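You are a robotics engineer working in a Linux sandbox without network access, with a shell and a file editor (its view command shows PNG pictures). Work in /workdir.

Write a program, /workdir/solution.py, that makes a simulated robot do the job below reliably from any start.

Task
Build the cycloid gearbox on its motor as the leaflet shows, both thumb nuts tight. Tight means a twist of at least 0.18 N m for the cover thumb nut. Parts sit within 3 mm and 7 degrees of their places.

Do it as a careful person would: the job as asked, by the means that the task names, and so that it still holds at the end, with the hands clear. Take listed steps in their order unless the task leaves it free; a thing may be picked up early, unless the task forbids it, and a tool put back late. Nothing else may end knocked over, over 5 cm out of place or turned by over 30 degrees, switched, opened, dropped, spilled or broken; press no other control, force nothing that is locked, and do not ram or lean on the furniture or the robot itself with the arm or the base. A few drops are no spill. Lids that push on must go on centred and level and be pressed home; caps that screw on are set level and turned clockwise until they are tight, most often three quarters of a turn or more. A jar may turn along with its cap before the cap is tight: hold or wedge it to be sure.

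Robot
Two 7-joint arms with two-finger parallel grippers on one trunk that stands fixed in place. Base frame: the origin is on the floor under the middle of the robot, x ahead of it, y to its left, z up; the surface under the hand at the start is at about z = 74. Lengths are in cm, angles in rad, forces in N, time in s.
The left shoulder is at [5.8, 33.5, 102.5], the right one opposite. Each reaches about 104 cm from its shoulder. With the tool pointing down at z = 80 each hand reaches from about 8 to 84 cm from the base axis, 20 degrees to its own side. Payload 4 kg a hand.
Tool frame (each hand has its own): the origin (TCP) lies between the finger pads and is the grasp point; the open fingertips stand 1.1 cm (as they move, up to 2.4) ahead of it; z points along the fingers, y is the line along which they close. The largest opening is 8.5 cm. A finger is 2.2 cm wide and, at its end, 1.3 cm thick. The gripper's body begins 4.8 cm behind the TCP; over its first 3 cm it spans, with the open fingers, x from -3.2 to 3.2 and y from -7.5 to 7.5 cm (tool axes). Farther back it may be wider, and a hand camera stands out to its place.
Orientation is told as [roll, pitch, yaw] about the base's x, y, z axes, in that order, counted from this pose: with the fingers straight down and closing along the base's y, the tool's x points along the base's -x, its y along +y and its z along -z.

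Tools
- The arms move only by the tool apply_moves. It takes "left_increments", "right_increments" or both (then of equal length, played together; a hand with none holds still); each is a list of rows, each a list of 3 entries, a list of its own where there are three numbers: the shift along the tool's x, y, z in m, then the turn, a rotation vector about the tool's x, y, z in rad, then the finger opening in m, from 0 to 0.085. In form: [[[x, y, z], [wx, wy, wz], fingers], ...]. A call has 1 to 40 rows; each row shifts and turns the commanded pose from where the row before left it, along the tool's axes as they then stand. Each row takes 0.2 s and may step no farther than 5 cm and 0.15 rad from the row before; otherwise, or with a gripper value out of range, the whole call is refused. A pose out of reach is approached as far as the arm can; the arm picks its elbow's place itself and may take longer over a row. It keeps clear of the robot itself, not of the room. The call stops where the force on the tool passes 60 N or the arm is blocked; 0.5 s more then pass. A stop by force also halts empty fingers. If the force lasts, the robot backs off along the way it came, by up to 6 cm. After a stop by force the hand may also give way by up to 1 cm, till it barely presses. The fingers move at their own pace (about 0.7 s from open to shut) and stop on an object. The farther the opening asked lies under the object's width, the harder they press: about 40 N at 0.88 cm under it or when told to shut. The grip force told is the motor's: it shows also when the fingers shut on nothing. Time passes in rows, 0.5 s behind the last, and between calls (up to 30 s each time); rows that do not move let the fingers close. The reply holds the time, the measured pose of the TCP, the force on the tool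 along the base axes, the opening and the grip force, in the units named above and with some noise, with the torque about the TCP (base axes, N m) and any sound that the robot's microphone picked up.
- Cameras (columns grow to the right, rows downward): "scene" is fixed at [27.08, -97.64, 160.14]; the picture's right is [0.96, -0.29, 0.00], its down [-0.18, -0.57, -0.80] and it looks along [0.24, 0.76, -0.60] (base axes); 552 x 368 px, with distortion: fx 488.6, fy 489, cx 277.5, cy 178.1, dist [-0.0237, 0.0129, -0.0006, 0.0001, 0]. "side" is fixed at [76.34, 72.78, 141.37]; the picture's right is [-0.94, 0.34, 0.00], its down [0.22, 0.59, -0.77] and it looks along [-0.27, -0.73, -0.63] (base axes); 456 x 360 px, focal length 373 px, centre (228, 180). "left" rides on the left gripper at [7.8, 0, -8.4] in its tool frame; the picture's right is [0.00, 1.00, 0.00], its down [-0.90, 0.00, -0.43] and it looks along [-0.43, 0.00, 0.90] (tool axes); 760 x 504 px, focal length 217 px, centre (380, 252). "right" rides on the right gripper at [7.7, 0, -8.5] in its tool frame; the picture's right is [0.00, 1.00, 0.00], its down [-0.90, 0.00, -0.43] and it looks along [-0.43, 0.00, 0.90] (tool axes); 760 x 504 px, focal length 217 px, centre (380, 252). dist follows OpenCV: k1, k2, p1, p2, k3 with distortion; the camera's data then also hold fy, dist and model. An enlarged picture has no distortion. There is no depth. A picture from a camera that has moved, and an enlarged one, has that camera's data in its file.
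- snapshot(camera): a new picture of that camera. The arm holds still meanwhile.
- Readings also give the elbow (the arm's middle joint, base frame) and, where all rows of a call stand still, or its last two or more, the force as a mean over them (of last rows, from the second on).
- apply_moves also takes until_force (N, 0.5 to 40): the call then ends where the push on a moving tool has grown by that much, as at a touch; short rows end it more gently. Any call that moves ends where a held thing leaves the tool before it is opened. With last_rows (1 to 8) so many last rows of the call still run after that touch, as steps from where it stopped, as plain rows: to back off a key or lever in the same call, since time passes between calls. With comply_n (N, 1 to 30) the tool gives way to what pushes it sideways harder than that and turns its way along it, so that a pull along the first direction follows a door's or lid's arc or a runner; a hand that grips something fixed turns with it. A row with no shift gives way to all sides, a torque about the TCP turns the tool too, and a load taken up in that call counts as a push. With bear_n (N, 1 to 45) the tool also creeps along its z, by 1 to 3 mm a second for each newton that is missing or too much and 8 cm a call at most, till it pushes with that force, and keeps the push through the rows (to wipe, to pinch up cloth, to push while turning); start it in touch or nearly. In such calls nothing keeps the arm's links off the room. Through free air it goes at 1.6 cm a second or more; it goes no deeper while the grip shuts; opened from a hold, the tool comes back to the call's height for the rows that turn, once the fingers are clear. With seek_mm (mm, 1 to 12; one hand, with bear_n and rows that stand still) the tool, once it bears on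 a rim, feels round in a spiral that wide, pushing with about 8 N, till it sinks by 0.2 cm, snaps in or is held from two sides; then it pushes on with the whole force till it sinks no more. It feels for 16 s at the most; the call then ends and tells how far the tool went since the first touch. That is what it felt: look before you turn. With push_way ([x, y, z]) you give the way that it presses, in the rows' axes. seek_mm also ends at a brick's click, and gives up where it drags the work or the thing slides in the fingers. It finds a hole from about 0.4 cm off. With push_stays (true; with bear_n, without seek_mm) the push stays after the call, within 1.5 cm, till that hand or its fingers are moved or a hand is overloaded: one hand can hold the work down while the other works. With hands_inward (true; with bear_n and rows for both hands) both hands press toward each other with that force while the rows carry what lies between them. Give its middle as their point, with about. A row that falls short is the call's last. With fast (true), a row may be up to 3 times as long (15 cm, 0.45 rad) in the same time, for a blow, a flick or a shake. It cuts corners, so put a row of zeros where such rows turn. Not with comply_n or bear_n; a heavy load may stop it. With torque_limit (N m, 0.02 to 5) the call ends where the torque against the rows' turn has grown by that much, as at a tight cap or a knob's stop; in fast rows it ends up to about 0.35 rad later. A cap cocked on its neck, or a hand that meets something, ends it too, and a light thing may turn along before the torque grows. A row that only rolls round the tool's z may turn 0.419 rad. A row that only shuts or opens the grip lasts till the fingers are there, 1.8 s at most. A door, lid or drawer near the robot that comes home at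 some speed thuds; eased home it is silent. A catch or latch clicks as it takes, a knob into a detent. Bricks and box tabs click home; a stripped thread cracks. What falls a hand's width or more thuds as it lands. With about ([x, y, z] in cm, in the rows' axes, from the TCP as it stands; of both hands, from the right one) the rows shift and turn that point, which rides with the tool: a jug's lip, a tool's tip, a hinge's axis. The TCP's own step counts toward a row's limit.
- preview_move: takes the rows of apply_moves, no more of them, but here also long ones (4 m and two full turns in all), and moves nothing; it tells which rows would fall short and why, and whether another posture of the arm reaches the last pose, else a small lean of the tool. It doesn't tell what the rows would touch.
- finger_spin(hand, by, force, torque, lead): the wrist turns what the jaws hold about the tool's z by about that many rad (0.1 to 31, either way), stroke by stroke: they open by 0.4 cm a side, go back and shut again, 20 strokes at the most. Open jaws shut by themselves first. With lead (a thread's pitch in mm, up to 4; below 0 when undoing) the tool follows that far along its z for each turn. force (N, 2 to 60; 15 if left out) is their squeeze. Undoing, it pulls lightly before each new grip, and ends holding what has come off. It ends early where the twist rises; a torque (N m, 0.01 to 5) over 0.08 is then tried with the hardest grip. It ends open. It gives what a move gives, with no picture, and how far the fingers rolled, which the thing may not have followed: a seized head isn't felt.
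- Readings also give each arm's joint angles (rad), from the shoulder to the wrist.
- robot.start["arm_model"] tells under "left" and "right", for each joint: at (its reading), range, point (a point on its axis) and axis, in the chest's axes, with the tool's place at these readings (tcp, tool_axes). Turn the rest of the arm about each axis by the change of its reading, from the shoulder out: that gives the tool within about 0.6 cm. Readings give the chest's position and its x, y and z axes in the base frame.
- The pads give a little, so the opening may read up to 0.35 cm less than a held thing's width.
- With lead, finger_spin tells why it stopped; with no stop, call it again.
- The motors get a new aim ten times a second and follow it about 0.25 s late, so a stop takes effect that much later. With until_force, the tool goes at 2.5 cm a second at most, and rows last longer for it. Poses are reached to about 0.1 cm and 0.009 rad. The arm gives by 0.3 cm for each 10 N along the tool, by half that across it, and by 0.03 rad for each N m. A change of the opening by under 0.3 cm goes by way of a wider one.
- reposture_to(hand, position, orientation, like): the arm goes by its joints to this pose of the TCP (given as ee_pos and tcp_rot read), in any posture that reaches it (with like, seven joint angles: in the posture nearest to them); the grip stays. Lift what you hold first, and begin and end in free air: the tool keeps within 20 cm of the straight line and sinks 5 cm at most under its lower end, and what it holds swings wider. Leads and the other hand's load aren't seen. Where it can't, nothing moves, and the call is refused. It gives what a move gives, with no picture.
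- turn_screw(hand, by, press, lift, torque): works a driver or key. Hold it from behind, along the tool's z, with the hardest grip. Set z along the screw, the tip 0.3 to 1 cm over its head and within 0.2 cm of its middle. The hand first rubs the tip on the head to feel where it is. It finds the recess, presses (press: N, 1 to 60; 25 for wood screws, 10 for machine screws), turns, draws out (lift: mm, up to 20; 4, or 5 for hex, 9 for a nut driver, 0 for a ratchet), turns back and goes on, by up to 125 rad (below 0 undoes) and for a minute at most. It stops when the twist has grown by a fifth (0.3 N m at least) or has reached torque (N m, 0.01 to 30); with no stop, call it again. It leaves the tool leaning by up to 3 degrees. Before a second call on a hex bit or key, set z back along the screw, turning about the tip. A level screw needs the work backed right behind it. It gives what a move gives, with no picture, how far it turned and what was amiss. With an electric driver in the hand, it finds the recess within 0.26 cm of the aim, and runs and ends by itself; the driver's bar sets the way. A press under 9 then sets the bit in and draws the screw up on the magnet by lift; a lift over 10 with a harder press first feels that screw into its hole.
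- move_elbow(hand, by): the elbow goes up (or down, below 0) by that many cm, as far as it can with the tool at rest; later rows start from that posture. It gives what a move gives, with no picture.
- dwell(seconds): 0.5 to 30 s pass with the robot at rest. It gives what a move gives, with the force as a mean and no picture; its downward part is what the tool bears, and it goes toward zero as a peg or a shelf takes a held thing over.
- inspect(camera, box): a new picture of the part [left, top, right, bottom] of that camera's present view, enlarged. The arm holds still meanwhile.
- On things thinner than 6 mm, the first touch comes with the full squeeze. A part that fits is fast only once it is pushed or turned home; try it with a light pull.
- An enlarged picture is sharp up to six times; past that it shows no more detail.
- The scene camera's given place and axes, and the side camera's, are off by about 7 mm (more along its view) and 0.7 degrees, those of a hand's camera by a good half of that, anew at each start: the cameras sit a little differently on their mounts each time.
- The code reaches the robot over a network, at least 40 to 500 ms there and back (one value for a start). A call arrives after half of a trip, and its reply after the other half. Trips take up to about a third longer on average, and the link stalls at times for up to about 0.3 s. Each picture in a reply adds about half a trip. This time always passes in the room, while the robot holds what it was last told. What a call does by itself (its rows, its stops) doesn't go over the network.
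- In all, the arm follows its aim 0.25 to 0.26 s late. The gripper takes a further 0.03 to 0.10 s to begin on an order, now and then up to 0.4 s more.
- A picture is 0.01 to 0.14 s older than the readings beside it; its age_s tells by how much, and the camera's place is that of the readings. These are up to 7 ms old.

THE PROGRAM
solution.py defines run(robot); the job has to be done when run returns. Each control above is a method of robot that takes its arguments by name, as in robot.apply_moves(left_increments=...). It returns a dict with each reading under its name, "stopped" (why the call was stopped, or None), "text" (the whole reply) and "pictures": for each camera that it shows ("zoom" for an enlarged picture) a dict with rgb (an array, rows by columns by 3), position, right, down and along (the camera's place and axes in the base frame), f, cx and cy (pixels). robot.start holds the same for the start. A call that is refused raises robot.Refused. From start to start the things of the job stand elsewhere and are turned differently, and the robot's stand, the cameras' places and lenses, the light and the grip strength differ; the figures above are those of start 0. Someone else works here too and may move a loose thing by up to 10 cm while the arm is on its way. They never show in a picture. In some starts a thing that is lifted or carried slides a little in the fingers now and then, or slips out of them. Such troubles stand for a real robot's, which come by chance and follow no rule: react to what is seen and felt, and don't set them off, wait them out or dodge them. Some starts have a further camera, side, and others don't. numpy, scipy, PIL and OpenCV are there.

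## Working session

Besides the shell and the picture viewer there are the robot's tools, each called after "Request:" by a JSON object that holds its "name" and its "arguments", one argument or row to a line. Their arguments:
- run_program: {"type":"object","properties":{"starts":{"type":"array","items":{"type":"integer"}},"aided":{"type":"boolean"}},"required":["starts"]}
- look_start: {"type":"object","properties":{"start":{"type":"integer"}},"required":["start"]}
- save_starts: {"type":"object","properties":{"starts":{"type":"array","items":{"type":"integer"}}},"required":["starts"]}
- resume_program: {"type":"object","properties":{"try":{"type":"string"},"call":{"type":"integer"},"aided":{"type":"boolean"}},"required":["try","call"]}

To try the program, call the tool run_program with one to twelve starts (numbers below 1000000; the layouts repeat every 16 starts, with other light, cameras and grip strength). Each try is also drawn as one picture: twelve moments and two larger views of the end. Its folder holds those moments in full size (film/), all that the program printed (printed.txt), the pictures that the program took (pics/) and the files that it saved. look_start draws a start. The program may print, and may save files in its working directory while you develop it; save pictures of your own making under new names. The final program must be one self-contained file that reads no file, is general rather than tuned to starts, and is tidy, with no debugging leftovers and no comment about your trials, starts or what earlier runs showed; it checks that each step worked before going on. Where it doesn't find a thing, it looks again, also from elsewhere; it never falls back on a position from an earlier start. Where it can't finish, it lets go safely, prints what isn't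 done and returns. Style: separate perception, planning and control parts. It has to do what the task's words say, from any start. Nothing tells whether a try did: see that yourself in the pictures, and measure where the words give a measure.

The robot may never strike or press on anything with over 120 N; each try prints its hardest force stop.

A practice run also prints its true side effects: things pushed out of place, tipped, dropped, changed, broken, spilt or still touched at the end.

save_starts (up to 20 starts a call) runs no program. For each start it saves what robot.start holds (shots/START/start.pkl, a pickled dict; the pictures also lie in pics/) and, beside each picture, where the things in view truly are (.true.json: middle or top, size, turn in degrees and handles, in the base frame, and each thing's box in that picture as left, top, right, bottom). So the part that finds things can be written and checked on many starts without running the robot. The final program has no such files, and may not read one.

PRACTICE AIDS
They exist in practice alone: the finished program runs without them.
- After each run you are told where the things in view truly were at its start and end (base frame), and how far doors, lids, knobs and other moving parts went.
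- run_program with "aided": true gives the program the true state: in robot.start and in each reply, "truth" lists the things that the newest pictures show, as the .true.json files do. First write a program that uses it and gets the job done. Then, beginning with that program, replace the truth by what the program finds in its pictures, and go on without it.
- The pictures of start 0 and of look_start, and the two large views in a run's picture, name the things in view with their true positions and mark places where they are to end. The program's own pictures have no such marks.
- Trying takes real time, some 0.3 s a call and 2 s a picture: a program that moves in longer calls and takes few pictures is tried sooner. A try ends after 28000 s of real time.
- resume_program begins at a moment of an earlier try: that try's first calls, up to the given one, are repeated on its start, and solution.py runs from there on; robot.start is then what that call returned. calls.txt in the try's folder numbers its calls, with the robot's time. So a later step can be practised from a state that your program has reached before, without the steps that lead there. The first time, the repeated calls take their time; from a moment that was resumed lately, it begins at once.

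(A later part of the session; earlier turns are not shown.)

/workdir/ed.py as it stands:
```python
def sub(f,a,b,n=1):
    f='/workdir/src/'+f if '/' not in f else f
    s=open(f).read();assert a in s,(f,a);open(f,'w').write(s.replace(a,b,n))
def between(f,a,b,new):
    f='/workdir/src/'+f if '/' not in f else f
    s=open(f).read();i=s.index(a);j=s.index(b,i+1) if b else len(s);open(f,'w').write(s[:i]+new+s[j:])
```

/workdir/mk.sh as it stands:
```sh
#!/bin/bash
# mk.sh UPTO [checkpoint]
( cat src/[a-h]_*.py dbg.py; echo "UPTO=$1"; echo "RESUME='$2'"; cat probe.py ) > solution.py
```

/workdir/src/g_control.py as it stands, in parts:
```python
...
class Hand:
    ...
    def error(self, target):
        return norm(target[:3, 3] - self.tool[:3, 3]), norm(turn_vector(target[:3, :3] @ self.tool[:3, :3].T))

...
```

```bash
cd /workdir; cat src/d_survey.py src/e_reach.py
```

```text
# ======================================================================================
# Perception: finding the things on the bench
# ======================================================================================

HUES = {"green": (-0.98, -0.2), "yellow": (0.04, -1.0), "orange": (0.92, -0.39), "red": (0.94, 0.35),
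        "grey": (-0.47, 0.88)}
CLUTTER_SLOPE = 3.5


class TopView(View):
    """A view as its camera would take it looking straight down, with colours told from the wood's."""

    def __init__(self, view, table, grain=0.1, span=42):
        size = np.array(view.rgb.shape[1::-1])
        corners = view.on_level(np.array([[0, 0], [1, 0], [0, 1], [1, 1]]) * size, table)[:, :2]
        low, high = np.maximum(corners.min(0), view.eye[:2] - span), np.minimum(corners.max(0), view.eye[:2] + span)
        x, y = np.meshgrid(np.arange(low[0], high[0], grain), np.arange(high[1], low[1], -grain))
        ground = np.dstack([x, y, np.full_like(x, table)])
        pixels = view.project(ground)
        shrink = max(view.cm_per_pixel(ground[len(x) // 2, x.shape[1] // 2]), 1e-3) / grain
        super().__init__(dict(rgb=sample(cv2.GaussianBlur(view.rgb, (0, 0), max(0.1, 0.4 / shrink - 0.3)), pixels),
                              f=(view.eye[2] - table) / grain, cx=(view.eye[0] - low[0]) / grain + 0.5,
                              cy=(high[1] - view.eye[1]) / grain + 0.5, position=view.eye,
                              right=[1, 0, 0], down=[0, -1, 0], along=[0, 0, -1]))
        self.table, self.grain, self.valid = table, grain, view.shows(pixels)
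        seen = self.tones[self.valid][::7]
        wood = np.median(seen, 0)
        for _ in range(3):
            wood = np.median(seen[np.argsort(norm((seen - wood)[:, 1:]))[:len(seen) // 2]], 0)
        self.colours = self.tones - wood
        self.wood = self.valid & (norm(self.colours[..., 1:]) < 0.115) & (self.colours[..., 0] > -0.8)

    def shows(self, pixels, border=2):
        spots = np.clip(np.round(pixels).astype(int), 0, np.array(self.valid.shape[::-1]) - 1)
        return super().shows(pixels, border) & self.valid[spots[..., 1], spots[..., 0]]

    def patches(self):
        """Each patch that is not wood: colour, area, middle pixel, and the share of wood around it."""
        patches, chroma = [], self.colours[..., 1:]
        hue = (chroma @ np.array(list(HUES.values())).T).argmax(-1)
        for number, colour in enumerate(HUES):
            mask = self.valid & (hue == number) & (norm(chroma) > (0.115 if colour == "grey" else 0.2))
            count, labels, boxes, middles = cv2.connectedComponentsWithStats(mask.astype(np.uint8))
            for label in np.flatnonzero(boxes[1:, 4] * self.grain ** 2 > 0.15) + 1:
                left, top, width, height, area = boxes[label]
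                window = np.s_[max(0, top - 9):top + height + 9, max(0, left - 9):left + width + 9]
                inside = (labels[window] == label).astype(np.uint8)
                around = cv2.dilate(inside, np.ones((17, 17))) > cv2.dilate(inside, np.ones((7, 7)))
                vivid = np.percentile(norm(chroma[window][inside > 0]), 80)
                patches.append(Patch("blue" if colour == "grey" and vivid > 0.38 else colour, area * self.grain ** 2,
                                     middles[label], self.grain * max(width, height),
                                     self.wood[window][around].mean() if around.any() else 0.0))
        return patches


Patch = collections.namedtuple("Patch", "colour area middle length wood")
Sighting = collections.namedtuple("Sighting", "score kind frame")
PATCH_AREAS = {YELLOW_CAM: (2.5, 10), GREEN_CAM: (2.5, 10), ORANGE_DISC: (10, 36), BLUE_DISC: (14, 160),
               FLANGE: (12, 45), BEARING: (6, 16), NUT: (3, 11), COVER: (55, 300), HOUSING: (55, 300)}


def sightings(top):
    """Tries the shape of each kind on each patch of its colour and size."""
    found = []
    for patch, (kind, (least, most)) in itertools.product(top.patches, PATCH_AREAS.items()):
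        if patch.colour == kind.colour and least < patch.area < most and patch.wood > 0.25:
            foot = top.table + (PLATE_HEIGHT if kind is HOUSING else 0)
            middle = top.on_level(patch.middle, foot + kind.shape.middle[2]) - kind.shape.middle
            frames = [upright(middle, yaw) for yaw in kind.yaws(0.3 / kind.radius)]
            radius = 1.2 + max(0.0, patch.length / 2 - 0.7 * kind.radius) * (kind.radius > 2.5)
            found += [Sighting(score, kind, frame) for score, frame in search(top, kind.shape, frames, radius, 0.1)[:1]
                      if score > (0.62 if kind is BEARING else 0.46)]
    return sorted(found, key=lambda sighting: -sighting.score)


def roller_tops(top, height):
    return [top.on_level(patch.middle, height) for patch in top.patches
            if patch.colour == "grey" and patch.area < 2.0 and patch.wood > 0.6]


def fit_rack(tops, table):
    """The pose of the rack whose slots lie under most of `tops`, and how many slots those are."""
    tops, slots = np.reshape(tops, (-1, 3))[:, :2] @ [1, 1j], RACK_SLOTS[:, :2] @ [1, 1j]
    best = None, 0, 0
    for first, second in itertools.permutations(tops, 2):
        for one, other in ((0, 6), (0, 4), (2, 6)):
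            spin = (second - first) / (slots[other] - slots[one])
            if abs(abs(spin) - 1) < 0.08:
                gaps = np.abs((slots - slots[one])[:, None] * spin + first - tops)
                near = gaps.min(1) < 0.8
                merit = near.sum() - 0.1 * gaps.min(1)[near].sum()
                if merit > best[2]:
                    best = (slots[near], tops[gaps.argmin(1)[near]]), near.sum(), merit
    if best[0] is None:
        return None, 0
    model, seen = best[0]
    yaw = np.angle(np.sum((seen - seen.mean()) * np.conj(model - model.mean())))
    middle = seen.mean() - model.mean() * np.exp(1j * yaw)
    return upright([middle.real, middle.imag, table], yaw), best[1]


class Thing:
    def __init__(self, kind, frame):
        self.kind, self.frame = kind, frame


class Bench:
    """What is known of the bench: the housing, the rack, the loose things and the bare wood."""

    CELL = 0.5
    GRID = np.dstack(np.meshgrid(np.arange(30, 115, CELL), np.arange(-75, 75, CELL), indexing="ij"))

    def __init__(self):
        self.table = TABLE_HEIGHT
        self.housing = self.rack = None
        self.loose, self.fitted = [], []
        self.wood = np.zeros(self.GRID.shape[:2], bool)
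        self.clutter = np.zeros(self.GRID.shape[:2], np.float32)
        self.margin = np.zeros(self.GRID.shape[:2], np.float32)

    def take_in(self, views):
        """Updates the bench from wide views; gives the loose things that they show."""
        tops = [TopView(view, self.table) for view in views]
        found = sorted((sighting for top in tops for sighting in sightings(top)), key=lambda s: -s.score)
        if self.housing is None:
            self.housing = next((sighting.frame for sighting in found if sighting.kind is HOUSING), None)
        if self.rack is None:
            self.find_rack(tops)
        ground = np.dstack([self.GRID, np.full(self.GRID.shape[:2], self.table)])
        for top in tops:
            pixels = top.project(ground)
            self.wood |= top.shows(pixels) & (sample(top.wood.astype(np.float32), pixels) > 0.99)
        seen = []
        for _, kind, frame in found:
            distinct = all(distance(frame, thing.frame) > kind.radius + 0.5 for thing in seen if thing.kind is kind)
            room = KIT.count(kind) - sum(thing.kind is kind for thing in seen + self.fitted)
            if distinct and room > 0 and (self.housing is None or distance(frame, self.housing) > 5.0):
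                seen.append(self.note(kind, frame, seen))
        self.map_surroundings()
        return seen

    def map_surroundings(self):
        """Works out `margin`, the way to the nearest edge of the wood, and `clutter`, the height that
        foreign things on the bench are taken to have."""
        for thing in self.loose + [Thing(HOUSING, self.housing)] * (self.housing is not None):
            self.wood |= norm(self.GRID - thing.frame[:2, 3]) < thing.kind.radius + 1.0
        _, labels, boxes, _ = cv2.connectedComponentsWithStats((~self.wood).astype(np.uint8), connectivity=4)
        foreign = ~self.wood & (boxes[:, 2:4].max(1) * self.CELL > 12)[labels]
        bare = cv2.morphologyEx((~foreign).astype(np.uint8), cv2.MORPH_OPEN, np.ones((9, 9)))
        _, labels, boxes, _ = cv2.connectedComponentsWithStats(bare, connectivity=4)
        bare[(boxes[:, 4] * self.CELL ** 2 < 300)[labels]] = 0
        self.margin = self.CELL * cv2.distanceTransform(bare, cv2.DIST_L2, 5)
        if bare.any():
            bench = cv2.fillConvexPoly(np.zeros_like(bare), cv2.convexHull(cv2.findNonZero(bare)), 1)
            depth = self.CELL * cv2.distanceTransform(1 - bare, cv2.DIST_L2, 5)
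            self.clutter = CLUTTER_SLOPE * np.maximum(depth - self.CELL, 0) * bench

    def note(self, kind, frame, taken):
        """Files a sighting under the thing that it shows, which may be a new one."""
        others = [thing for thing in self.loose if thing.kind is kind and thing not in taken]
        thing = min(others, key=lambda other: distance(other.frame, frame), default=None)
        unknown = KIT.count(kind) - sum(other.kind is kind for other in self.loose + self.fitted)
        if thing is None or (unknown > 0 and distance(thing.frame, frame) > 3.0):
            thing = Thing(kind, frame)
            self.loose.append(thing)
        thing.frame = frame
        return thing

    def find_rack(self, tops):
        level = self.table + RACK_FLOOR + ROLLER_LENGTH
        rack, count = max((fit_rack(roller_tops(top, level), self.table) for top in tops), key=lambda fit: fit[1])
        if count >= 6:
            self.rack = rack
            self.loose += [Thing(ROLLER, rack @ pose(slot)) for slot in RACK_SLOTS]

    def missing(self):
        """The names of what has not been seen."""
        known = collections.Counter(thing.kind for thing in self.loose + self.fitted)
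        return [kind.name for kind in collections.Counter(KIT) - known] + [HOUSING.name] * (self.housing is None)


# ======================================================================================
# Planning: what an arm reaches, and where the hand has room
# ======================================================================================

SIDES = {"right": -1, "left": 1}
WRIST_TO_TCP = 31.0
ARM_SPAN = 71.3


def tool_pose(position, yaw=0.0, tilt=(0, 0, 0)):
    """Fingers down, turned by `yaw` about the vertical, then tilted by the turn vector `tilt`."""
    return pose(position, turn(tilt) @ turn(yaw * UP) @ FINGERS_DOWN)


def tool_angles(tool):
    axis = np.cross(-UP, tool[:3, 2])
    tilt = unit(axis) * np.arccos(np.clip(-tool[2, 2], -1, 1))
    return yaw_of(turn(-tilt) @ tool[:3, :3] @ FINGERS_DOWN), tilt


def tilt_toward(direction, angle):
    """The tilt that makes the fingers point toward the level `direction`."""
    return angle * unit(np.cross(direction, UP))


class Reach:
    """The poses that one arm can take with its elbow up."""

    def __init__(self, side, start):
        self.sign = SIDES[side]
        chest = pose(start["chest position"], np.array(start["chest axes"]).T)
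        self.shoulder = carry(chest, start["arm_model"][side]["point"][1])

    def wrist(self, tool):
        return tool[:3, 3] - WRIST_TO_TCP * tool[:3, 2] - self.shoulder

    def bearing(self, point):
        return np.arctan2(*(point - self.shoulder)[1::-1])

    def middle_yaw(self, tool):
        """The hand's yaw with the last joint in the middle of its range."""
        return np.arctan2(*self.wrist(tool)[1::-1]) + self.sign * 3.0

    def roll(self, tool):
        """About how far the last joint is from the middle of its range."""
        return wrap(tool_angles(tool)[0] - self.middle_yaw(tool))

    def allows(self, tool, roll_limit=2.65):
        wrist = self.wrist(tool)
        span = norm(wrist)
        if not 30 < span < ARM_SPAN or abs(self.roll(tool)) > roll_limit:
            return False
        sag = np.arccos(np.clip((span ** 2 + 31.4 ** 2 - 42.1 ** 2) / (2 * span * 31.4), -1, 1))
        forearm = turn(sag * unit(np.cross(UP, wrist))) @ unit(wrist)
        return forearm @ tool[:3, 2] > np.cos(1.85)

    def drawn_in(self, tool):
        """`tool`, drawn toward the shoulder as far as it must be to lie within reach."""
        wrist = self.wrist(tool)
        excess = norm(wrist[:2]) - np.sqrt(max((ARM_SPAN - 0.1) ** 2 - wrist[2] ** 2, 1.0))
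        return shifted(tool, -max(0.0, excess) * unit(wrist * [1, 1, 0]))

    def vantages(self, point, spot, rolls=(0.0,), lean=(0, 0, 0)):
        """Poses within reach that have `point` at `spot` of the tool's frame; the least tilted first."""
        bearing = self.bearing(point)
        for tilt, roll in itertools.product(np.arange(0, 0.8, 0.05), rolls):
            tool = tool_pose((0, 0, 0), bearing + 3.0 * self.sign + roll, lean + tilt_toward(heading(bearing), tilt))
            tool = shifted(tool, point - carry(tool, spot))
            if self.allows(tool):
                yield tool

    def between(self, start, end, yaw, pace, turn_pace=0.14):
        """Poses from `start`, where the hand's yaw is `yaw`, to `end`; and its yaw there.

        The hand rolls the way round that the last joint has room for."""
        tilt, (new_yaw, new_tilt) = tool_angles(start)[1], tool_angles(end)
        if abs(wrap(new_yaw - yaw)) < 0.2:
            new_yaw = yaw + wrap(new_yaw - yaw)
        else:
            new_yaw = self.middle_yaw(end) + self.roll(end)
        shift = end[:3, 3] - start[:3, 3]
        swing = np.hypot(new_yaw - yaw, norm(new_tilt - tilt)) * (1 + 0.3 * max(norm(tilt), norm(new_tilt)))
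        count = max(1, int(np.ceil(max(norm(shift) / pace, swing / turn_pace))))
        return [tool_pose(start[:3, 3] + part * shift, yaw + part * (new_yaw - yaw), tilt + part * (new_tilt - tilt))
                for part in np.arange(1, count + 1) / count], new_yaw
```

```bash
cd /workdir; cat src/f_plan.py src/g_control.py
```

```text
@functools.lru_cache(64)
def gripper_points(opening):
    """Points on the faces of the gripper that can meet something below it, in the tool's frame."""
    half, tip = opening / 2, finger_tip(opening)
    boxes = [(-1.1, 1.1, half, half + 0.7, tip, 0.6, 0.25), (-1.1, 1.1, half, half + 1.3, tip - 0.6, 3.1, 0.3),
             (-2.0, 2.0, half, half + 3.2, tip - 3.7, 2.0, 0.8), (-1.5, 1.5, 3.0, 7.6, -3.3, 5.7, 0.8),
             (-3.2, 3.2, 0.0, 4.0, -4.8, 5.0, 1.4), (-5.7, -3.0, 0.0, 2.5, -8.3, 3.7, 1.4),
             (4.0, 9.9, 0.0, 2.0, -8.0, 3.5, 1.4), (-4.7, 7.6, 0.0, 4.7, -14.0, 8.0, 3.0)]
    points = []
    for x0, x1, y0, y1, front, depth, spacing in boxes:
        xs, ys = (np.linspace(a, b, int(np.ceil((b - a) / spacing)) + 1) for a, b in ((x0, x1), (y0, y1)))
        points += [(x, y, front) for x in xs for y in ys if spacing > 0.5 or x in (x0, x1) or y in (y0, y1)]
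        points += [(x, y, front - depth * part) for x in (x0, x1) for y in (y0, y1) for part in (0.5, 1)]
    return np.vstack([points, np.array(points) * [1, -1, 1]])


def body_points(kind):
    return np.vstack([ring(radius, 16) + [x, 0, z] for x, radius, low, high in kind.body for z in (low, high)])


class Room:
    """The things that a hand must keep clear of, as upright blocks with rounded corners."""

    def __init__(self, bench, without=None):
        self.bench, blocks = bench, []
        things = [thing for thing in bench.loose if thing is not without]
        things += [Thing(thing.kind, bench.housing @ thing.frame) for thing in bench.fitted if thing is not without]
        if bench.housing is not None:
            things.append(Thing(HOUSING, bench.housing))
            blocks.append((*bench.housing[:2, 3], yaw_of(bench.housing), 8.6, 6.1, 0, bench.table + 1.2))
        if bench.rack is not None:
            blocks.append((*bench.rack[:2, 3], yaw_of(bench.rack), 8.6, 4.6, 0, bench.table + 1.7))
        for thing in things:
            for x, radius, low, high in thing.kind.body:
                ends = carry(thing.frame, [[x, 0, low], [x, 0, high]])
                run = (ends[1] - ends[0])[:2] / 2
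                top = ends[:, 2].max() + radius * np.sin(lean_of(thing.frame))
                blocks.append((*ends[:, :2].mean(0), np.arctan2(run[1], run[0]), norm(run), 0, radius, top))
        self.blocks = np.reshape(blocks, (-1, 7))

    def gaps(self, points):
        """How far each point is from the nearest block."""
        low, high = points.reshape(-1, 3).min(0), points.reshape(-1, 3).max(0)
        gaps = np.full(points.shape[:-1], 8.0)
        for x, y, yaw, length, width, radius, top in self.blocks:
            if norm(np.maximum(np.maximum(low[:2] - [x, y], [x, y] - high[:2]), 0)) < length + width + radius + 8:
                local = np.abs((points[..., :2] - [x, y]) @ turn(yaw * UP)[:2, :2]) - [length, width]
                beside = norm(np.maximum(local, 0)) + np.minimum(local.max(-1), 0) - radius
                above = points[..., 2] - top
                gaps = np.minimum(gaps, np.where((beside > 0) & (above > 0), np.hypot(beside, above),
                                                 np.maximum(beside, above)))
        return gaps

    def clearance(self, tools, points):
        """The least gap that `points` of the tool's frame keep, for each of `tools`."""
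        world = np.array([carry(tool, points) for tool in tools])
        cells = (world[..., 1::-1] - Bench.GRID[0, 0, ::-1]) / Bench.CELL
        clutter = sample(self.bench.clutter, cells)
        over = np.where(clutter > 0.5, (world[..., 2] - self.bench.table - clutter) / CLUTTER_SLOPE, 8.0)
        return np.minimum(self.gaps(world), over).min(1)


def route(hand, room, goal, points):
    """Way points to `goal`: up, across and down, no higher than it takes to clear everything."""
    def lifted(tool, level):
        rise = level - carry(tool, points)[:, 2].min()
        return hand.reach.drawn_in(raised(tool, rise)) if rise > 0.01 else tool

    def keeps(start, end, gap):
        yaw = hand.reach.middle_yaw(start) + hand.reach.roll(start)
        return room.clearance([start] + hand.reach.between(start, end, yaw, 1.5)[0], points).min() > gap

    leaving, arriving = np.minimum(room.clearance([hand.aim, goal], points), 0.5) - 0.15
    for level in room.bench.table + np.array([2.5, 4.5, 7.5, 10.5, 12.5, 14.5, 17.0, 22.0]):
        up, over = lifted(hand.aim, level), lifted(goal, level)
        if keeps(up, over, 1.2) and keeps(hand.aim, up, leaving) and keeps(over, goal, arriving):
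            return [up, up] * (up is not hand.aim) + [over, over] * (over is not goal) + [goal]
    return None


def grasp_pose(thing, yaw, tilt):
    """The tool's pose on a standing thing; `tilt` swings the fingers about the line of their closing."""
    kind = thing.kind
    tool = tool_pose((0, 0, 0), yaw, tilt_toward(heading(yaw), tilt))
    toward_low_corner = -0.5 * np.clip(tilt / 0.3, -1, 1)
    on_axis = np.array([-toward_low_corner, 0, finger_tip(kind.width)])
    height = kind.tip + (1.1 - abs(toward_low_corner)) * abs(np.sin(tilt))
    point = thing.frame[:3, 3] + height * UP
    if kind in DISCS:
        lobe = np.cos(7 * (yaw + np.pi / 2 - yaw_of(thing.frame))) * (1 if kind is ORANGE_DISC else -1)
        point = point + 0.15 * lobe * heading(yaw + np.pi / 2)
    return shifted(tool, point - carry(tool, on_axis))


def grasp_yaws(thing):
    """A disc is taken between a lobe and the valley opposite; everything else is round where it is held."""
    if thing.kind in DISCS:
        return yaw_of(thing.frame) + np.pi / 2 + np.arange(14) * TAU / 14
    return np.arange(36) * TAU / 36


def open_for(kind):
    return kind.width + 1.2


def release_for(kind):
    return kind.width + 0.5


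def merits(hand, room, tools, opening, least, rise):
    """How good each of `tools` is to come down to from `rise` above; minus infinity where it can't be done."""
    result = np.full(len(tools), -np.inf)
    usable = [k for k, tool in enumerate(tools) if hand.reach.allows(tool) and hand.reach.allows(raised(tool, rise))]
    if usable:
        gaps = room.clearance([tools[k] for k in usable], gripper_points(opening))
        rolls = np.abs([hand.reach.roll(tools[k]) for k in usable])
        result[usable] = np.where(gaps > least, np.sqrt(np.clip(gaps, 0, 1.5)) - 0.02 * rolls ** 2, -np.inf)
    return result


TILTS = np.arange(7) * 0.1
Step = collections.namedtuple("Step", "kind seat lead_in drop", defaults=[0.0])
Plan = collections.namedtuple("Plan", "merit hand grasp spot")
STEPS = [Step(YELLOW_CAM, upright((ECCENTRICITY, 0, 0)), 3.0),
         Step(ORANGE_DISC, upright((ECCENTRICITY, 0, 0.15), np.pi), 1.05),
         Step(GREEN_CAM, upright((-ECCENTRICITY, 0, 1.2)), 1.8),
         Step(BLUE_DISC, upright((-ECCENTRICITY, 0, 1.35), np.pi), 1.05),
         *[Step(ROLLER, upright(seat), 3.35) for seat in ring(ROLLER_RING, 8) - UP],
         Step(FLANGE, upright((0, 0, 0.4), np.pi), 1.95),
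         Step(BEARING, upright((0, 0, 3.5)), 2.7, 0.45),
         Step(COVER, upright((0, 0, POST_TOP)), 1.6),
         *[Step(NUT, upright((x, 0, POST_TOP + 0.7)), 0.9) for x in (POST_OFFSET, -POST_OFFSET)]]


def seats(step, housing):
    """All poses that the step's part may end in."""
    period = step.kind.period or TAU / 48
    return [housing @ step.seat @ upright((0, 0, 0), yaw) for yaw in np.arange(0, TAU - 1e-6, period)]


def best_seat(hand, room, step, hold):
    """The merit and the pose of the seat that suits `hold`, the tool's pose in the part's frame."""
    options = seats(step, room.bench.housing)
    values = merits(hand, room, [seat @ hold for seat in options], release_for(step.kind), 0.0, step.lead_in + 3)
    return values.max(), options[values.argmax()]


def grasps(thing, tilt):
    return [grasp_pose(thing, yaw, sign * tilt) for sign in ((1, -1) if tilt else (1,)) for yaw in grasp_yaws(thing)]


def seating_tilt(hand, room, step):
    """The least tilt of the fingers with which the hand can put the step's part in."""
    seated = Thing(step.kind, room.bench.housing @ step.seat)
    for tilt in TILTS[:1 if step.kind is NUT else 4]:
        if np.isfinite(merits(hand, room, grasps(seated, tilt), release_for(step.kind), 0.0, step.lead_in + 3).max()):
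            return tilt
    return np.inf


def direct_plans(hand, room, thing, step, tilt):
    """Ways to take `thing` and to put it in with the same grip."""
    tools, plans, seatings = grasps(thing, tilt), [], {}
    for number, merit in enumerate(merits(hand, room, tools, open_for(thing.kind), 0.15, 4.0)):
        if np.isfinite(merit):
            alike = number if thing.kind.period else number // len(grasp_yaws(thing))
            if alike not in seatings:
                seatings[alike] = best_seat(hand, room, step, inverse(thing.frame) @ tools[number])[0]
            plans.append(Plan(merit + seatings[alike] - 1.5 * tilt, hand, tools[number], None))
    return [plan for plan in plans if np.isfinite(plan.merit)]


def free_spots(room, kind, fitters, origin):
    """Places on the bare wood where one of `fitters` can take a part from straight above; best first."""
    bench = room.bench
    spots = np.dstack([Bench.GRID, np.full(bench.margin.shape, bench.table)])[::3, ::3].reshape(-1, 3)
    space = np.minimum(bench.margin[::3, ::3].ravel() - 1.0, 12)
    span = np.min([norm((spots - hand.reach.shoulder)[:, :2]) for hand in fitters], 0)
    keep = (space > kind.radius + 2) & (span < ARM_SPAN - 4)
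    if not keep.any():
        return []
    spots, space = spots[keep], space[keep]
    gaps = np.min([room.gaps(spots + offset) for offset in ring(kind.radius, 12)], 0)
    merit = np.minimum(np.minimum(gaps, space - kind.radius), 4.0) - 0.05 * norm(spots - origin)
    return [spots[k] for k in np.argsort(-merit) if gaps[k] > 1.5]


def best_spot(hand, room, kind, hold, spots):
    """The first of `spots` where the hand can set down a part that it has by `hold`, as a pose."""
    for spot in spots:
        if norm((spot - hand.reach.shoulder)[:2]) < ARM_SPAN + WRIST_TO_TCP * norm(hold[:2, 2]):
            frames = [upright(spot, yaw) for yaw in np.arange(24) * TAU / 24]
            values = merits(hand, room, [frame @ hold for frame in frames], open_for(kind), 0.8, 4.0)
            if np.isfinite(values.max()):
                return frames[values.argmax()]
    return None


def relay_plans(hand, room, thing, spots):
    """Ways to bring `thing` to one of `spots`, with the fingers tilted no more than it takes."""
    plans = []
    for tilt in TILTS:
        tools = grasps(thing, tilt)
        values = merits(hand, room, tools, open_for(thing.kind), 0.15, 4.0)
        if np.isfinite(values.max()):
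            tool = tools[values.argmax()]
            spot = best_spot(hand, room, thing.kind, inverse(thing.frame) @ tool, spots)
            if spot is not None:
                plans.append(Plan(values.max() - 1.5 * tilt, hand, tool, spot))
        if len(plans) > 1:
            break
    return plans


def make_plan(hands, bench, thing, step, near=None):
    """The best way to get `thing` in, or else nearer; one that the hand `near` is ready for is preferred."""
    def worth(plan):
        if plan.hand is not near:
            return plan.merit - 0.5 * (near is not None)
        return plan.merit - 0.5 * min(norm(turn_vector(plan.grasp[:3, :3] @ near.aim[:3, :3].T)), 0.5)

    room = Room(bench, thing)
    needs = {hand: seating_tilt(hand, room, step) for hand in hands}
    most = TILTS[3] if thing.kind is ROLLER else min(*needs.values(), TILTS[3])
    fitters = [hand for hand in hands if needs[hand] <= most]
    plans = []
    for tilt in TILTS[TILTS <= most]:
        plans = plans or [plan for hand in fitters if needs[hand] <= tilt
                          for plan in direct_plans(hand, room, thing, step, tilt)]
    if fitters and not plans:
        spots = free_spots(room, thing.kind, fitters, thing.frame[:3, 3])
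        plans = [plan for hand in hands for plan in relay_plans(hand, room, thing, spots)]
    return max(plans, key=worth, default=None)


class HoleFinder:
    """Works out where a hole lies from the places and heights at which a part has stopped on its rim.

    Places are offsets from the seat; `vague` is the level direction in which the first aim is least sure."""

    GRID = np.dstack(np.meshgrid(*2 * [np.arange(-0.45, 0.451, 0.01)]))

    def __init__(self, middle, vague):
        self.places = self.GRID + middle[:2]
        along, across = np.moveaxis(self.GRID @ turn(np.arctan2(vague[1], vague[0]) * UP)[:2, :2], -1, 0)
        self.prior = (1 + (along / 0.1) ** 2 + (across / 0.07) ** 2) ** -2.0
        self.stops = []

    def next_aim(self):
        belief = self.prior.copy()
        lowest = min((stop[2] for stop in self.stops), default=0)
        stepped = any(stop[2] > lowest + 0.09 for stop in self.stops)
        for stop in self.stops:
            away = norm(self.places - stop[:2])
            on_top = stop[2] > lowest + 0.09
            belief *= 1 - 0.8 * np.exp(-(away / (0.1 if on_top else 0.045)) ** 4)
            if stepped and not on_top:
                belief *= 0.15 + np.exp(-(away / 0.17) ** 4)
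        belief = cv2.GaussianBlur(belief, (0, 0), 3.0)
        return np.append(self.places[np.unravel_index(belief.argmax(), belief.shape)], 0.0)


def ordered_steps(hands, bench):
    """The leaflet's steps, with the rollers that are hardest to reach from the rack's side first."""
    shoulder = min((hand.reach.shoulder for hand in hands), key=lambda point: norm(point - bench.rack[:3, 3]))
    rollers = iter(sorted((step for step in STEPS if step.kind is ROLLER),
                          key=lambda step: -norm((bench.housing @ step.seat)[:3, 3] - shoulder)))
    return [next(rollers) if step.kind is ROLLER else step for step in STEPS]


# ======================================================================================
# Control: one hand's moves, grip and camera
# ======================================================================================

class Trouble(Exception):
    """A step did not work; the job decides whether to try it again."""


class Hand:
    def __init__(self, robot, side):
        self.robot, self.side = robot, side
        self.reach = Reach(side, robot.start)
        self.take_in(robot.start)
        self.aim, self.checks = self.tool, 1
        self.grip = min(self.opening, 8.5)
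        lens = robot.start["pictures"][side]
        self.lens = {key: lens[key] for key in ("f", "cx", "cy")}
        self.size = np.array(lens["rgb"].shape[1::-1])
        self.camera_on_tool = inverse(self.tool) @ stated_camera(lens)
        self.mount = np.zeros(6)
        self.housing = None
        self.held = self.hold = None

    def take_in(self, reply):
        self.reply = reply
        rotation = Rotation.from_euler("xyz", reply[self.side + "_tcp_rot"]).as_matrix()
        self.tool = pose(reply[self.side + "_ee_pos"], rotation @ FINGERS_DOWN)
        self.force = np.array(reply[self.side + "_contact_force"], float)
        self.opening = reply[self.side + "_opening"]
        self.last_joint = reply[self.side + "_joint angles"][6]
        return reply

    def call(self, control, **arguments):
        """Uses a control that moves the hand by itself."""
        reply = self.take_in(getattr(self.robot, control)(**arguments))
        self.aim, self.checks = self.tool, 1
        return reply

    def check_aim(self):
        """The joints settle a little off their aim each time, so `aim` follows the mean of the readings."""
        self.checks = min(self.checks + 1, 5)
        twist = turn_vector(self.tool[:3, :3] @ self.aim[:3, :3].T)
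        self.aim = pose(self.aim[:3, 3] + (self.tool - self.aim)[:3, 3] / self.checks,
                        turn(twist / self.checks) @ self.aim[:3, :3])

    def play(self, poses, grip=None, **options):
        """Sends the hand through `poses`, a row each; gives why it stopped, or None."""
        self.grip = self.grip if grip is None else float(np.clip(grip, 0, 8.5))
        for first in range(0, len(poses), 40):
            rows = []
            for target in poses[first:first + 40]:
                step = inverse(self.aim) @ target
                rows.append([(step[:3, 3] / 100).tolist(), turn_vector(step[:3, :3]).tolist(), self.grip / 100])
                self.aim = target
            reply = self.take_in(self.robot.apply_moves(**{self.side + "_increments": rows}, **options))
            if reply["stopped"] and 'as much as was asked' not in reply["stopped"]: log('STOP', reply["stopped"], self.opening, self.tool[:3, 3])  # DBG
            if 'sound' in reply['text'] or 'heard' in reply['text']: log('SOUND', reply['text'][-200:])  # DBG
            if reply["stopped"] and "until_force" in options and distance(self.aim, self.tool) < 0.3:
                self.aim = raised(self.aim, self.tool[2, 3] - self.aim[2, 3])
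            elif reply["stopped"] or "bear_n" in options:
                self.aim, self.checks = self.tool, 1
            if reply["stopped"]:
                return reply["stopped"]
        return None

    def path(self, targets, pace, turn_pace=0.14):
        """Rows to each of `targets` in turn."""
        by_joint = self.reach.middle_yaw(self.aim) - self.reach.sign * self.last_joint
        poses, yaw = [], by_joint + wrap(tool_angles(self.aim)[0] - by_joint)
        for start, end in zip([self.aim, *targets], targets):
            leg, yaw = self.reach.between(start, end, yaw, pace, turn_pace)
            poses += leg
        return poses

    def error(self, target):
        return norm(target[:3, 3] - self.tool[:3, 3]), norm(turn_vector(target[:3, :3] @ self.tool[:3, :3].T))

    def move(self, *targets, grip=None, pace=4.5):
        """Moves through free air, and lets the arm come to rest."""
        for limits in ((0.35, 0.015), (0.8, 0.05)):
            stop = self.play(self.path(targets, pace) + 3 * [targets[-1]], grip)
            if stop:
                raise Trouble(f"the {self.side} hand was stopped: {stop}")
            shift, angle = self.error(targets[-1])
            log('    moved', (self.tool - self.aim)[:3, 3], round(angle, 3))  # DBG
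            if shift < limits[0] and angle < limits[1]:
                return self.check_aim()
            self.aim, self.checks, targets = self.tool, 1, targets[-1:]
        raise Trouble(f"the {self.side} hand fell {shift:.1f} cm and {angle:.2f} rad short")

    def trim(self, target, within=0.07, tries=4):
        """Corrects the last fraction of a millimetre."""
        for _ in range(tries):
            miss = target[:3, 3] - self.tool[:3, 3]
            if norm(miss[:2]) < within and abs(miss[2]) < 0.1:
                break
            self.play([shifted(self.aim, 0.7 * miss)])

    def lower(self, target, force, pace=0.5):
        """Moves gently until it is there or touches something; tells whether it touched."""
        return self.play(self.path([target], pace), until_force=force) is not None

    @property
    def part(self):
        """The pose of what it holds."""
        return self.tool @ inverse(self.hold)

    def tap(self, target, start, end, force=3):
        """Rises to `start` over `target`, and comes down gently to `end`; tells whether it touched."""
        above = raised(target, start)
        depths = np.cumsum(np.r_[5 * [0.12], 30 * [0.3]])
        rows = [raised(self.aim, above[2, 3] - self.aim[2, 3]), above, above]
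        rows += [raised(above, -depth) for depth in depths[depths < start - end]] + [raised(target, end)]
        touched = self.play(rows, until_force=force) is not None
        self.aim = shifted(self.aim, (self.tool - self.aim)[:3, 3] * [0.2, 0.2, 0])
        return touched

    def press(self, force, seconds=0.6, **options):
        """Pushes straight down with `force`."""
        down = (-self.aim[2, :3]).tolist()
        return self.play([self.aim] * round(seconds / 0.2), bear_n=force, push_way=down, **options)

    def points(self, opening):
        """The gripper and what it holds, in the tool's frame."""
        load = [carry(inverse(self.hold), body_points(self.held.kind))] if self.held else []
        return np.vstack([gripper_points(round(opening, 1)), gripper_points(round(self.opening, 1))] + load)

    def set_grip(self, opening):
        self.play([self.aim], opening)

    def view_from(self, tool):
        """The camera's whole view, without a picture, with the hand at `tool`."""
        camera = tool @ self.camera_on_tool
        picture = dict(self.lens, rgb=np.empty((*self.size[::-1], 0)), position=camera[:3, 3],
                       right=camera[:3, 0], down=camera[:3, 1], along=camera[:3, 2])
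        return View(picture, self.mount, tool)

    def picture(self, middle, zoom):
        half = self.size / (2 * zoom)
        middle = np.clip(middle, half, self.size - half)
        box = [float(edge) for edge in (*(middle - half), *(middle + half))]
        picture = self.robot.inspect(camera=self.side, box=box)["pictures"]["zoom"]
        return View(picture, self.mount, stated_camera(picture) @ inverse(self.camera_on_tool))

    def look(self, points):
        """An enlarged picture that just holds `points`."""
        pixels = self.view_from(self.tool).project(np.reshape(points, (-1, 3)))
        low, high = pixels.min(0), pixels.max(0)
        zoom = np.clip(np.min(self.size / np.maximum(high - low, 1)), 1, 6)
        return self.picture((low + high) / 2, zoom)
```

```bash
cd /workdir; cat src/h_job.py; cat dbg.py probe.py
```

```text
# ======================================================================================
# The job
# ======================================================================================

ELBOW_UP = [-0.5, 0.05, -0.3, 1.7, 0.0, 1.4, 0.3]
SURVEY = {"right": [(58, -34), (80, -34), (80, 0), (58, 0)], "left": [(58, 34), (80, 34)]}
CALIBRATION = [(0.0, 0.0, (3, 0, 18)), (1.2, 0.35, (0, 5, 12)), (2.3, 0.0, (0, 0, 10)), (1.8, -0.3, (8, -6, 15)),
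               (0.0, 0.0, (0, 0, 10)), (-1.2, -0.35, (0, -5, 12)), (-1.8, 0.3, (8, 6, 19)), (-2.3, 0.0, (0, 0, 10))]
HOVER = 4.0


def rest_pose(hand):
    return tool_pose((36, 42 * hand.reach.sign, TABLE_HEIGHT + 34), np.pi)


class Job:
    def __init__(self, robot):
        self.hands = [Hand(robot, side) for side in SIDES]
        self.bench = Bench()
        self.active = None

    def go(self, hand, goal, grip=None):
        """Takes a hand to `goal` over everything on the bench, once the other hand is out of the way."""
        if self.active not in (hand, None):
            self.go(self.active, rest_pose(self.active))
        self.active = hand
        self.adopt(hand)
        points = hand.points(hand.opening if grip is None else grip)
        way = route(hand, Room(self.bench, hand.held), goal, points)
        if way is None:
            raise Trouble(f"no free way for the {hand.side} hand")
        hand.move(*way, grip=grip)

    def adopt(self, hand):
        """Each arm has the housing a little elsewhere in its own readings."""
        if hand.housing is not None:
            self.bench.housing, self.bench.table = hand.housing, hand.housing[2, 3] - PLATE_HEIGHT

    def wide_view(self, hand, place):
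        point = np.array([*place[:2], self.bench.table])
        tool = next(hand.reach.vantages(point, (5, 0, 33)), None)
        if tool is None:
            raise Trouble("no view of that place")
        self.go(hand, tool, 8.5)
        return hand.picture((380, 140), 1.8)

    def survey(self):
        return self.bench.take_in([self.wide_view(hand, place) for hand in self.hands for place in SURVEY[hand.side]])

    def begin(self):
        for hand in self.hands:
            hand.call("reposture_to", hand=hand.side, position=rest_pose(hand)[:3, 3].tolist(),
                      orientation=[0.0, 0.0, np.pi], like=ELBOW_UP)
        self.survey()
        log('missing', self.bench.missing(), self.bench.housing[:3, 3])  # DBG
        if self.bench.housing[1, 0] > 0:
            self.bench.housing = self.bench.housing @ upright((0, 0, 0), np.pi)
        for hand in self.hands[::-1]:
            self.calibrate(hand)

    def calibrate(self, hand):
        """Finds how the hand's camera sits on its mount, and the housing as this arm reads it."""
        middle, views = self.bench.housing[:3, 3], []
        for roll, lean, spot in CALIBRATION:
            sideways = lean * heading(hand.reach.bearing(middle))
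            tool = next(hand.reach.vantages(middle, spot, (roll,), sideways), None)
            if tool is not None:
                self.go(hand, tool, 8.5)
                views.append(hand.look(middle + ring(5.0, 12)))
        mount, housing, miss = calibrate(views, housing_shape(), self.bench.housing)
        log('calib', hand.side, len(views), mount, housing[:3, 3], yaw_of(housing), miss)  # DBG
        if miss > 1.5:
            raise Trouble(f"the {hand.side} camera could not be calibrated")
        hand.mount, hand.housing = mount, housing
        self.adopt(hand)

    def examine(self, hand, thing):
        """Measures a standing thing from close by."""
        kind, place = thing.kind, thing.frame[:3, 3].copy()
        place[2] = self.bench.table + (RACK_FLOOR if kind is ROLLER else 0)
        view = hand.look(place + np.vstack([ring(kind.radius + 1.3, 12) + z * UP for z in (0, kind.height)]))
        score, frame = fit_standing(view, kind, upright(place), 1.5, hand.opening)
        log('examine', view.n, kind.name, f'{score:.2f}', frame[:3, 3], np.degrees(yaw_of(frame)).round(1))  # DBG
        if score < 0.45:
            raise Trouble(f"the {kind.name} is not where it was")
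        thing.frame = frame

    def take(self, thing, step):
        """Picks a thing up; gives the plan that it followed."""
        kind, near = thing.kind, None
        for _ in range(5):
            plan = make_plan(self.hands, self.bench, thing, step, near)
            if plan is None:
                raise Trouble(f"no way to take the {kind.name}")
            hand, hover = plan.hand, raised(plan.grasp, HOVER)
            log('plan', hand.side, plan.grasp[:3, 3], tool_angles(plan.grasp), None if plan.spot is None else plan.spot[:2, 3])  # DBG
            shift, angle = hand.error(hover)
            if near is hand and shift < 1.5 and angle < 0.3:
                break
            self.go(hand, hover, open_for(kind))
            self.examine(hand, thing)
            near = hand
        else:
            raise Trouble(f"the {kind.name} keeps changing its place")
        hand.move(hover, pace=1.0)
        if hand.lower(plan.grasp, 6):
            raise Trouble(f"the fingers met something at the {kind.name}")
        hand.trim(plan.grasp)
        hand.set_grip(max(0, kind.width - 1.3))
        log('grip', hand.opening, hand.reply[hand.side + '_grip_force'], hand.force, hand.tool[:3, 3] - plan.grasp[:3, 3])  # DBG
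        hand.held, hand.hold = thing, inverse(thing.frame) @ hand.tool
        hand.move(hover, pace=1.5)
        return plan

    def check_hold(self, hand):
        """Measures how the part sits in the fingers."""
        kind, frame = hand.held.kind, hand.tool @ inverse(hand.hold)
        view = hand.look(carry(frame, np.vstack([ring(kind.radius + 0.6, 12) + z * UP for z in (0, kind.height)])))
        score, found = fit_in_hand(view, kind, frame, hand.opening)
        d = lambda f: np.r_[hand.tool[:3, :3].T @ (f[:3, 3] - frame[:3, 3]), hand.tool[:3, :3].T @ turn_vector(f[:3, :3] @ frame[:3, :3].T)]  # DBG
        log('hold', view.n, f'{score:.2f}', d(found), hand.opening, 'middle', finger_middle(view, hand.opening), 'abs', carry(inverse(hand.tool), found[:3, 3]))  # DBG
        H2, a = refine([view], housing_shape(), self.bench.housing, (.3, .3, 0, 0, 0, .02), grip=hand.opening, screens=[(kind.shape, found)]); log('   local', (H2 - self.bench.housing)[:3, 3], round(a, 2))  # DBG
        hand.hold = inverse(found) @ hand.tool

    def let_go(self, hand, opening):
        hand.set_grip(opening)
        hand.held = hand.hold = None

    def set_down(self, hand, spot):
        thing = hand.held
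        self.go(hand, raised(spot @ hand.hold, 2.0))
        touched = hand.lower(raised(spot @ hand.hold, -0.3), 2, 0.3)
        thing.frame = hand.tool @ inverse(hand.hold)
        log('down', touched, thing.frame[:3, 3] - spot[:3, 3], hand.force)  # DBG
        self.let_go(hand, open_for(thing.kind))
        hand.move(raised(hand.aim, HOVER), pace=1.5)

    def feed(self, hand, seat, level, middle):
        """Taps the part down, a little elsewhere each time, till it has gone in."""
        finder = HoleFinder(middle, hand.tool[:3, 0])
        force = 8 if hand.held.kind in CAMS else 3
        for _ in range(40):
            aim = shifted(seat, finder.next_aim()) @ hand.hold
            touched = hand.tap(aim, level + 0.3, 0 if hand.held.kind is BEARING else -0.3, force)
            stop = hand.part[:3, 3] - seat[:3, 3]
            log('  tap', (aim @ inverse(hand.hold))[:2, 3] - seat[:2, 3], stop, touched, hand.force, turn_vector(hand.part[:3, :3] @ seat[:3, :3].T))  # DBG
            if stop[2] < 0.15:
                return
            if stop[2] < level - 0.4:
                finder, level = HoleFinder(stop, hand.tool[:3, 0]), stop[2]
                force = force if hand.held.kind is ROLLER else 8
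            finder.stops.append(stop)
            level = max(stop[2] for stop in finder.stops)
        raise Trouble(f"the {hand.held.kind.name} does not go in")

    def measure_fitted(self, hand, things):
        """Measures where parts of the gearbox sit; gives how well each of them showed."""
        housing, scores = self.bench.housing, []
        if things[0].kind in CAMS + DISCS:
            self.go(hand, next(hand.reach.vantages(carry(housing, (1.5, 0, 0)), (7.8, 0, 9))))
        view = hand.look([carry(housing @ thing.frame, body_points(thing.kind) * [1.3, 1.3, 1]) for thing in things[:1]])
        for thing in things:
            screens = [(HOUSING.shape, housing)] + [(other.kind.shape, housing @ other.frame)
                                                    for other in self.bench.fitted if other is not thing]
            score, frame = fit_standing(view, thing.kind, housing @ thing.frame, 0.5, hand.opening, screens)
            thing.frame = inverse(housing) @ frame
            log('fitted', view.n, thing.kind.name, f'{score:.2f}', thing.frame[:3, 3], np.degrees(wrap(yaw_of(thing.frame) - np.pi * ('disc' in thing.kind.name or 'flange' in thing.kind.name), thing.kind.period or TAU)).round(1))  # DBG
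            scores.append(score)
        return scores

    def line_up(self, hand, step):
        """Brings the part over its place; gives the pose of its seat."""
        def choose():
            merit, seat = best_seat(hand, Room(self.bench, hand.held), step, hand.hold)
            if not np.isfinite(merit):
                raise Trouble(f"no room for the fingers with the {step.kind.name}")
            return seat

        seat = choose()
        self.go(hand, raised(seat, step.lead_in + 1.5) @ hand.hold)
        self.check_hold(hand)
        if step.kind is FLANGE:
            seat = choose()
            hand.move(raised(seat, step.lead_in + 1.5) @ hand.hold)
            self.check_hold(hand)
        return seat

    def thread(self, hand, seat, level):
        """Sets a nut on its stud, till a light pull no longer lifts it, and turns it tight."""
        finder = HoleFinder(np.zeros(3), hand.tool[:3, 0])
        for _ in range(25):
            hand.tap(shifted(seat, finder.next_aim()) @ hand.hold, level + 0.35, 0.0)
            finder.stops.append(hand.part[:3, 3] - seat[:3, 3])
            level = max(stop[2] for stop in finder.stops)
            log('  tap', finder.stops[-1], hand.force)  # DBG
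            if hand.lower(raised(hand.aim, 0.45), 4, 0.15):
                break
        else:
            raise Trouble("the thumb nut does not take the thread")
        grasp, hand.held = seat @ hand.hold, None
        for turns in range(6):
            reply = hand.call("finger_spin", hand=hand.side, by=2.5 * TAU, force=15, torque=0.3, lead=1.0)
            hand.grip = hand.opening
            log('  spin', hand.part[:3, 3] - seat[:3, 3], reply['stopped'], reply['text'].split('fingers rolled')[1][:24].split())  # DBG
            if reply["stopped"]:
                return
            over = seat[:3, 3] + max(0.0, finder.stops[-1][2] - 0.25 * (turns + 1)) * UP
            hand.move(shifted(hand.aim, over + (grasp[2, 3] - seat[2, 3]) * UP - hand.aim[:3, 3]))
        raise Trouble("the thumb nut does not come tight")

    def put_in(self, hand, step):
        thing = hand.held
        seat = self.line_up(hand, step)
        middle = np.zeros(3)
        if thing.kind in (ORANGE_DISC, BLUE_DISC, BEARING):
            middle = (self.bench.housing @ self.bench.fitted[-1].frame)[:3, 3] - seat[:3, 3]
        hand.move(raised(shifted(seat, middle * [1, 1, 0]), step.lead_in + 0.5) @ hand.hold, pace=0.7)
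        if thing.kind is NUT:
            self.thread(hand, seat, step.lead_in)
        else:
            self.feed(hand, seat, step.lead_in, middle)
            self.let_go(hand, release_for(thing.kind))
        self.bench.loose.remove(thing)
        thing.frame = raised(inverse(self.bench.housing) @ seat, -step.drop)
        self.bench.fitted.append(thing)
        hand.move(raised(hand.aim, HOVER), pace=1.5)
        self.measure_fitted(hand, self.bench.fitted[:-3:-1] if thing.kind in DISCS else [thing])

    def do(self, step):
        for _ in range(6):
            thing = min((thing for thing in self.bench.loose if thing.kind is step.kind),
                        key=lambda thing: distance(thing.frame, self.bench.housing @ step.seat))
            try:
                plan = self.take(thing, step)
                if plan.spot is None:
                    return self.put_in(plan.hand, step)
                self.set_down(plan.hand, plan.spot)
            except Trouble as trouble:
                hand = self.active
                log('TROUBLE', trouble, hand.tool[:3, 3], hand.opening)  # DBG
                hand.picture(hand.size / 2, 1.0)  # DBG
                if hand.held and hand.opening > 0.6 * thing.kind.width:
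                    raise
                place = (hand.tool if hand.held else thing.frame)[:3, 3]
                self.let_go(hand, open_for(thing.kind))
                hand.move(raised(hand.aim, HOVER))
                if thing not in self.bench.take_in([self.wide_view(hand, place)]):
                    raise
        raise Trouble(f"the {step.kind.name} could not be fitted")


import pickle, time as _time
_N=[0]
_pic=Hand.picture
def _picture(self,middle,zoom):
    v=_pic(self,middle,zoom);_N[0]+=1
    import sys
    who=[];f=sys._getframe(1)
    while f and len(who)<4:
        if f.f_code.co_name not in('look','_picture'): who.append(f.f_code.co_name)
        f=f.f_back
    v.n=_N[0]
    ok,buf=cv2.imencode('.png',v.rgb)
    c=v.stated
    pickle.dump(dict(png=buf,f=v.focal,cx=v.centre[0]+.5,cy=v.centre[1]+.5,position=c[:3,3],right=c[:3,0],down=c[:3,1],along=c[:3,2],mount=self.mount,tool=v.tool,opening=self.opening,side=self.side,who=who,housing=self.housing,clock=self.reply['clock']),open('v%03d.pkl'%_N[0],'wb'))
    return v
Hand.picture=_picture
np.set_printoptions(suppress=True,precision=3,linewidth=160)
_C=[0]
_LOG=open('log.txt','w')
def log(*a):
    print(f'[{_C[0]}]',*a,file=_LOG,flush=True)
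class Counted:
    def __init__(s,r): s._r=r;s.start=r.start;s.Refused=r.Refused
    def __getattr__(s,n):
        f=getattr(s._r,n)
        def g(**k):
            _C[0]+=1;r=f(**k)
            if n=='inspect' and 'truth' in r and _C[0]>55:
                t=truth_of(r,('cam','disc','flange','bearing','cover','nut'))
                if t: log('      truth',t)
            if n not in('inspect',):
                open('replies.txt','a').write(f"[{_C[0]}] {n} {({a:(b if 'incr' not in a else len(b)) for a,b in k.items()})}\n{r['text']}\n")
            return r
        return g
def save(job,i):
    b=job.bench
    d=dict(bench=dict(b.__dict__,loose=[(t.kind.name,t.frame) for t in b.loose],fitted=[(t.kind.name,t.frame) for t in b.fitted]),i=i,calls=_C[0],n=_N[0],active=job.active and job.active.side,
        hands={h.side:{k:getattr(h,k) for k in('mount','housing','aim','grip','camera_on_tool','lens','size')} for h in job.hands},start=job.start0)
    pickle.dump(d,open(f'ck{i:02d}.pkl','wb'));log('== checkpoint',i,'call',_C[0])
def restore(robot,f):
    d=pickle.load(open(f,'rb'));now=robot.start;robot.start=d['start'];job=Job(robot);job.start0=d['start'];b=job.bench
    b.__dict__.update(d['bench']);K={k.name:k for k in KIT}
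    b.loose=[Thing(K[n],f) for n,f in d['bench']['loose']];b.fitted=[Thing(K[n],f) for n,f in d['bench']['fitted']]
    _C[0]=d['calls'];_N[0]=d['n']
    now=robot.dwell(seconds=.5)
    for h in job.hands:
        h.__dict__.update(d['hands'][h.side]);h.take_in(now)
        if h.side==d['active']: job.active=h
    return job,d['i']
def truth_of(r,names=('cam','disc')):
    t=r.get('truth',[]);t=t.get('things',[]) if isinstance(t,dict) else t
    return [(x['name'][:6],x['centre'],x['yaw'],x['tilt']) for x in t if any(n in x['name'] for n in names) and x['centre'][2]>79.5]
def run(robot):
    robot=Counted(robot)
    t0=_time.time()
    job=Job(robot);job.start0=robot.start;job.begin()
    steps=ordered_steps(job.hands,job.bench)
    try:
        for k in range(UPTO):
            log('== step',k,round(_time.time()-t0))
            job.do(steps[k])
        job.go(job.active,rest_pose(job.active))
        log('DONE',round(_time.time()-t0))
    except Trouble as e:
        log('GAVE UP',e);print('gave up',e)
```

```bash
cd /workdir; cat > e2.py <<'E'
from ed import *
sub('g_control.py','''        """Moves through free air, and lets the arm come to rest."""
''','''        """Moves through free air, and lets the arm come to rest."""
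        shift, angle = self.error(targets[-1])
        if shift > 5.0 or angle > 0.2:
            self.checks = 0
''')
sub('h_job.py','if hand.held and hand.opening > 0.6 * thing.kind.width:','if hand.held and "left the tool" not in str(trouble):')
E
python3 e2.py; ./mk.sh 17; python3 -m py_compile solution.py && echo ok
```

```text
ok
```

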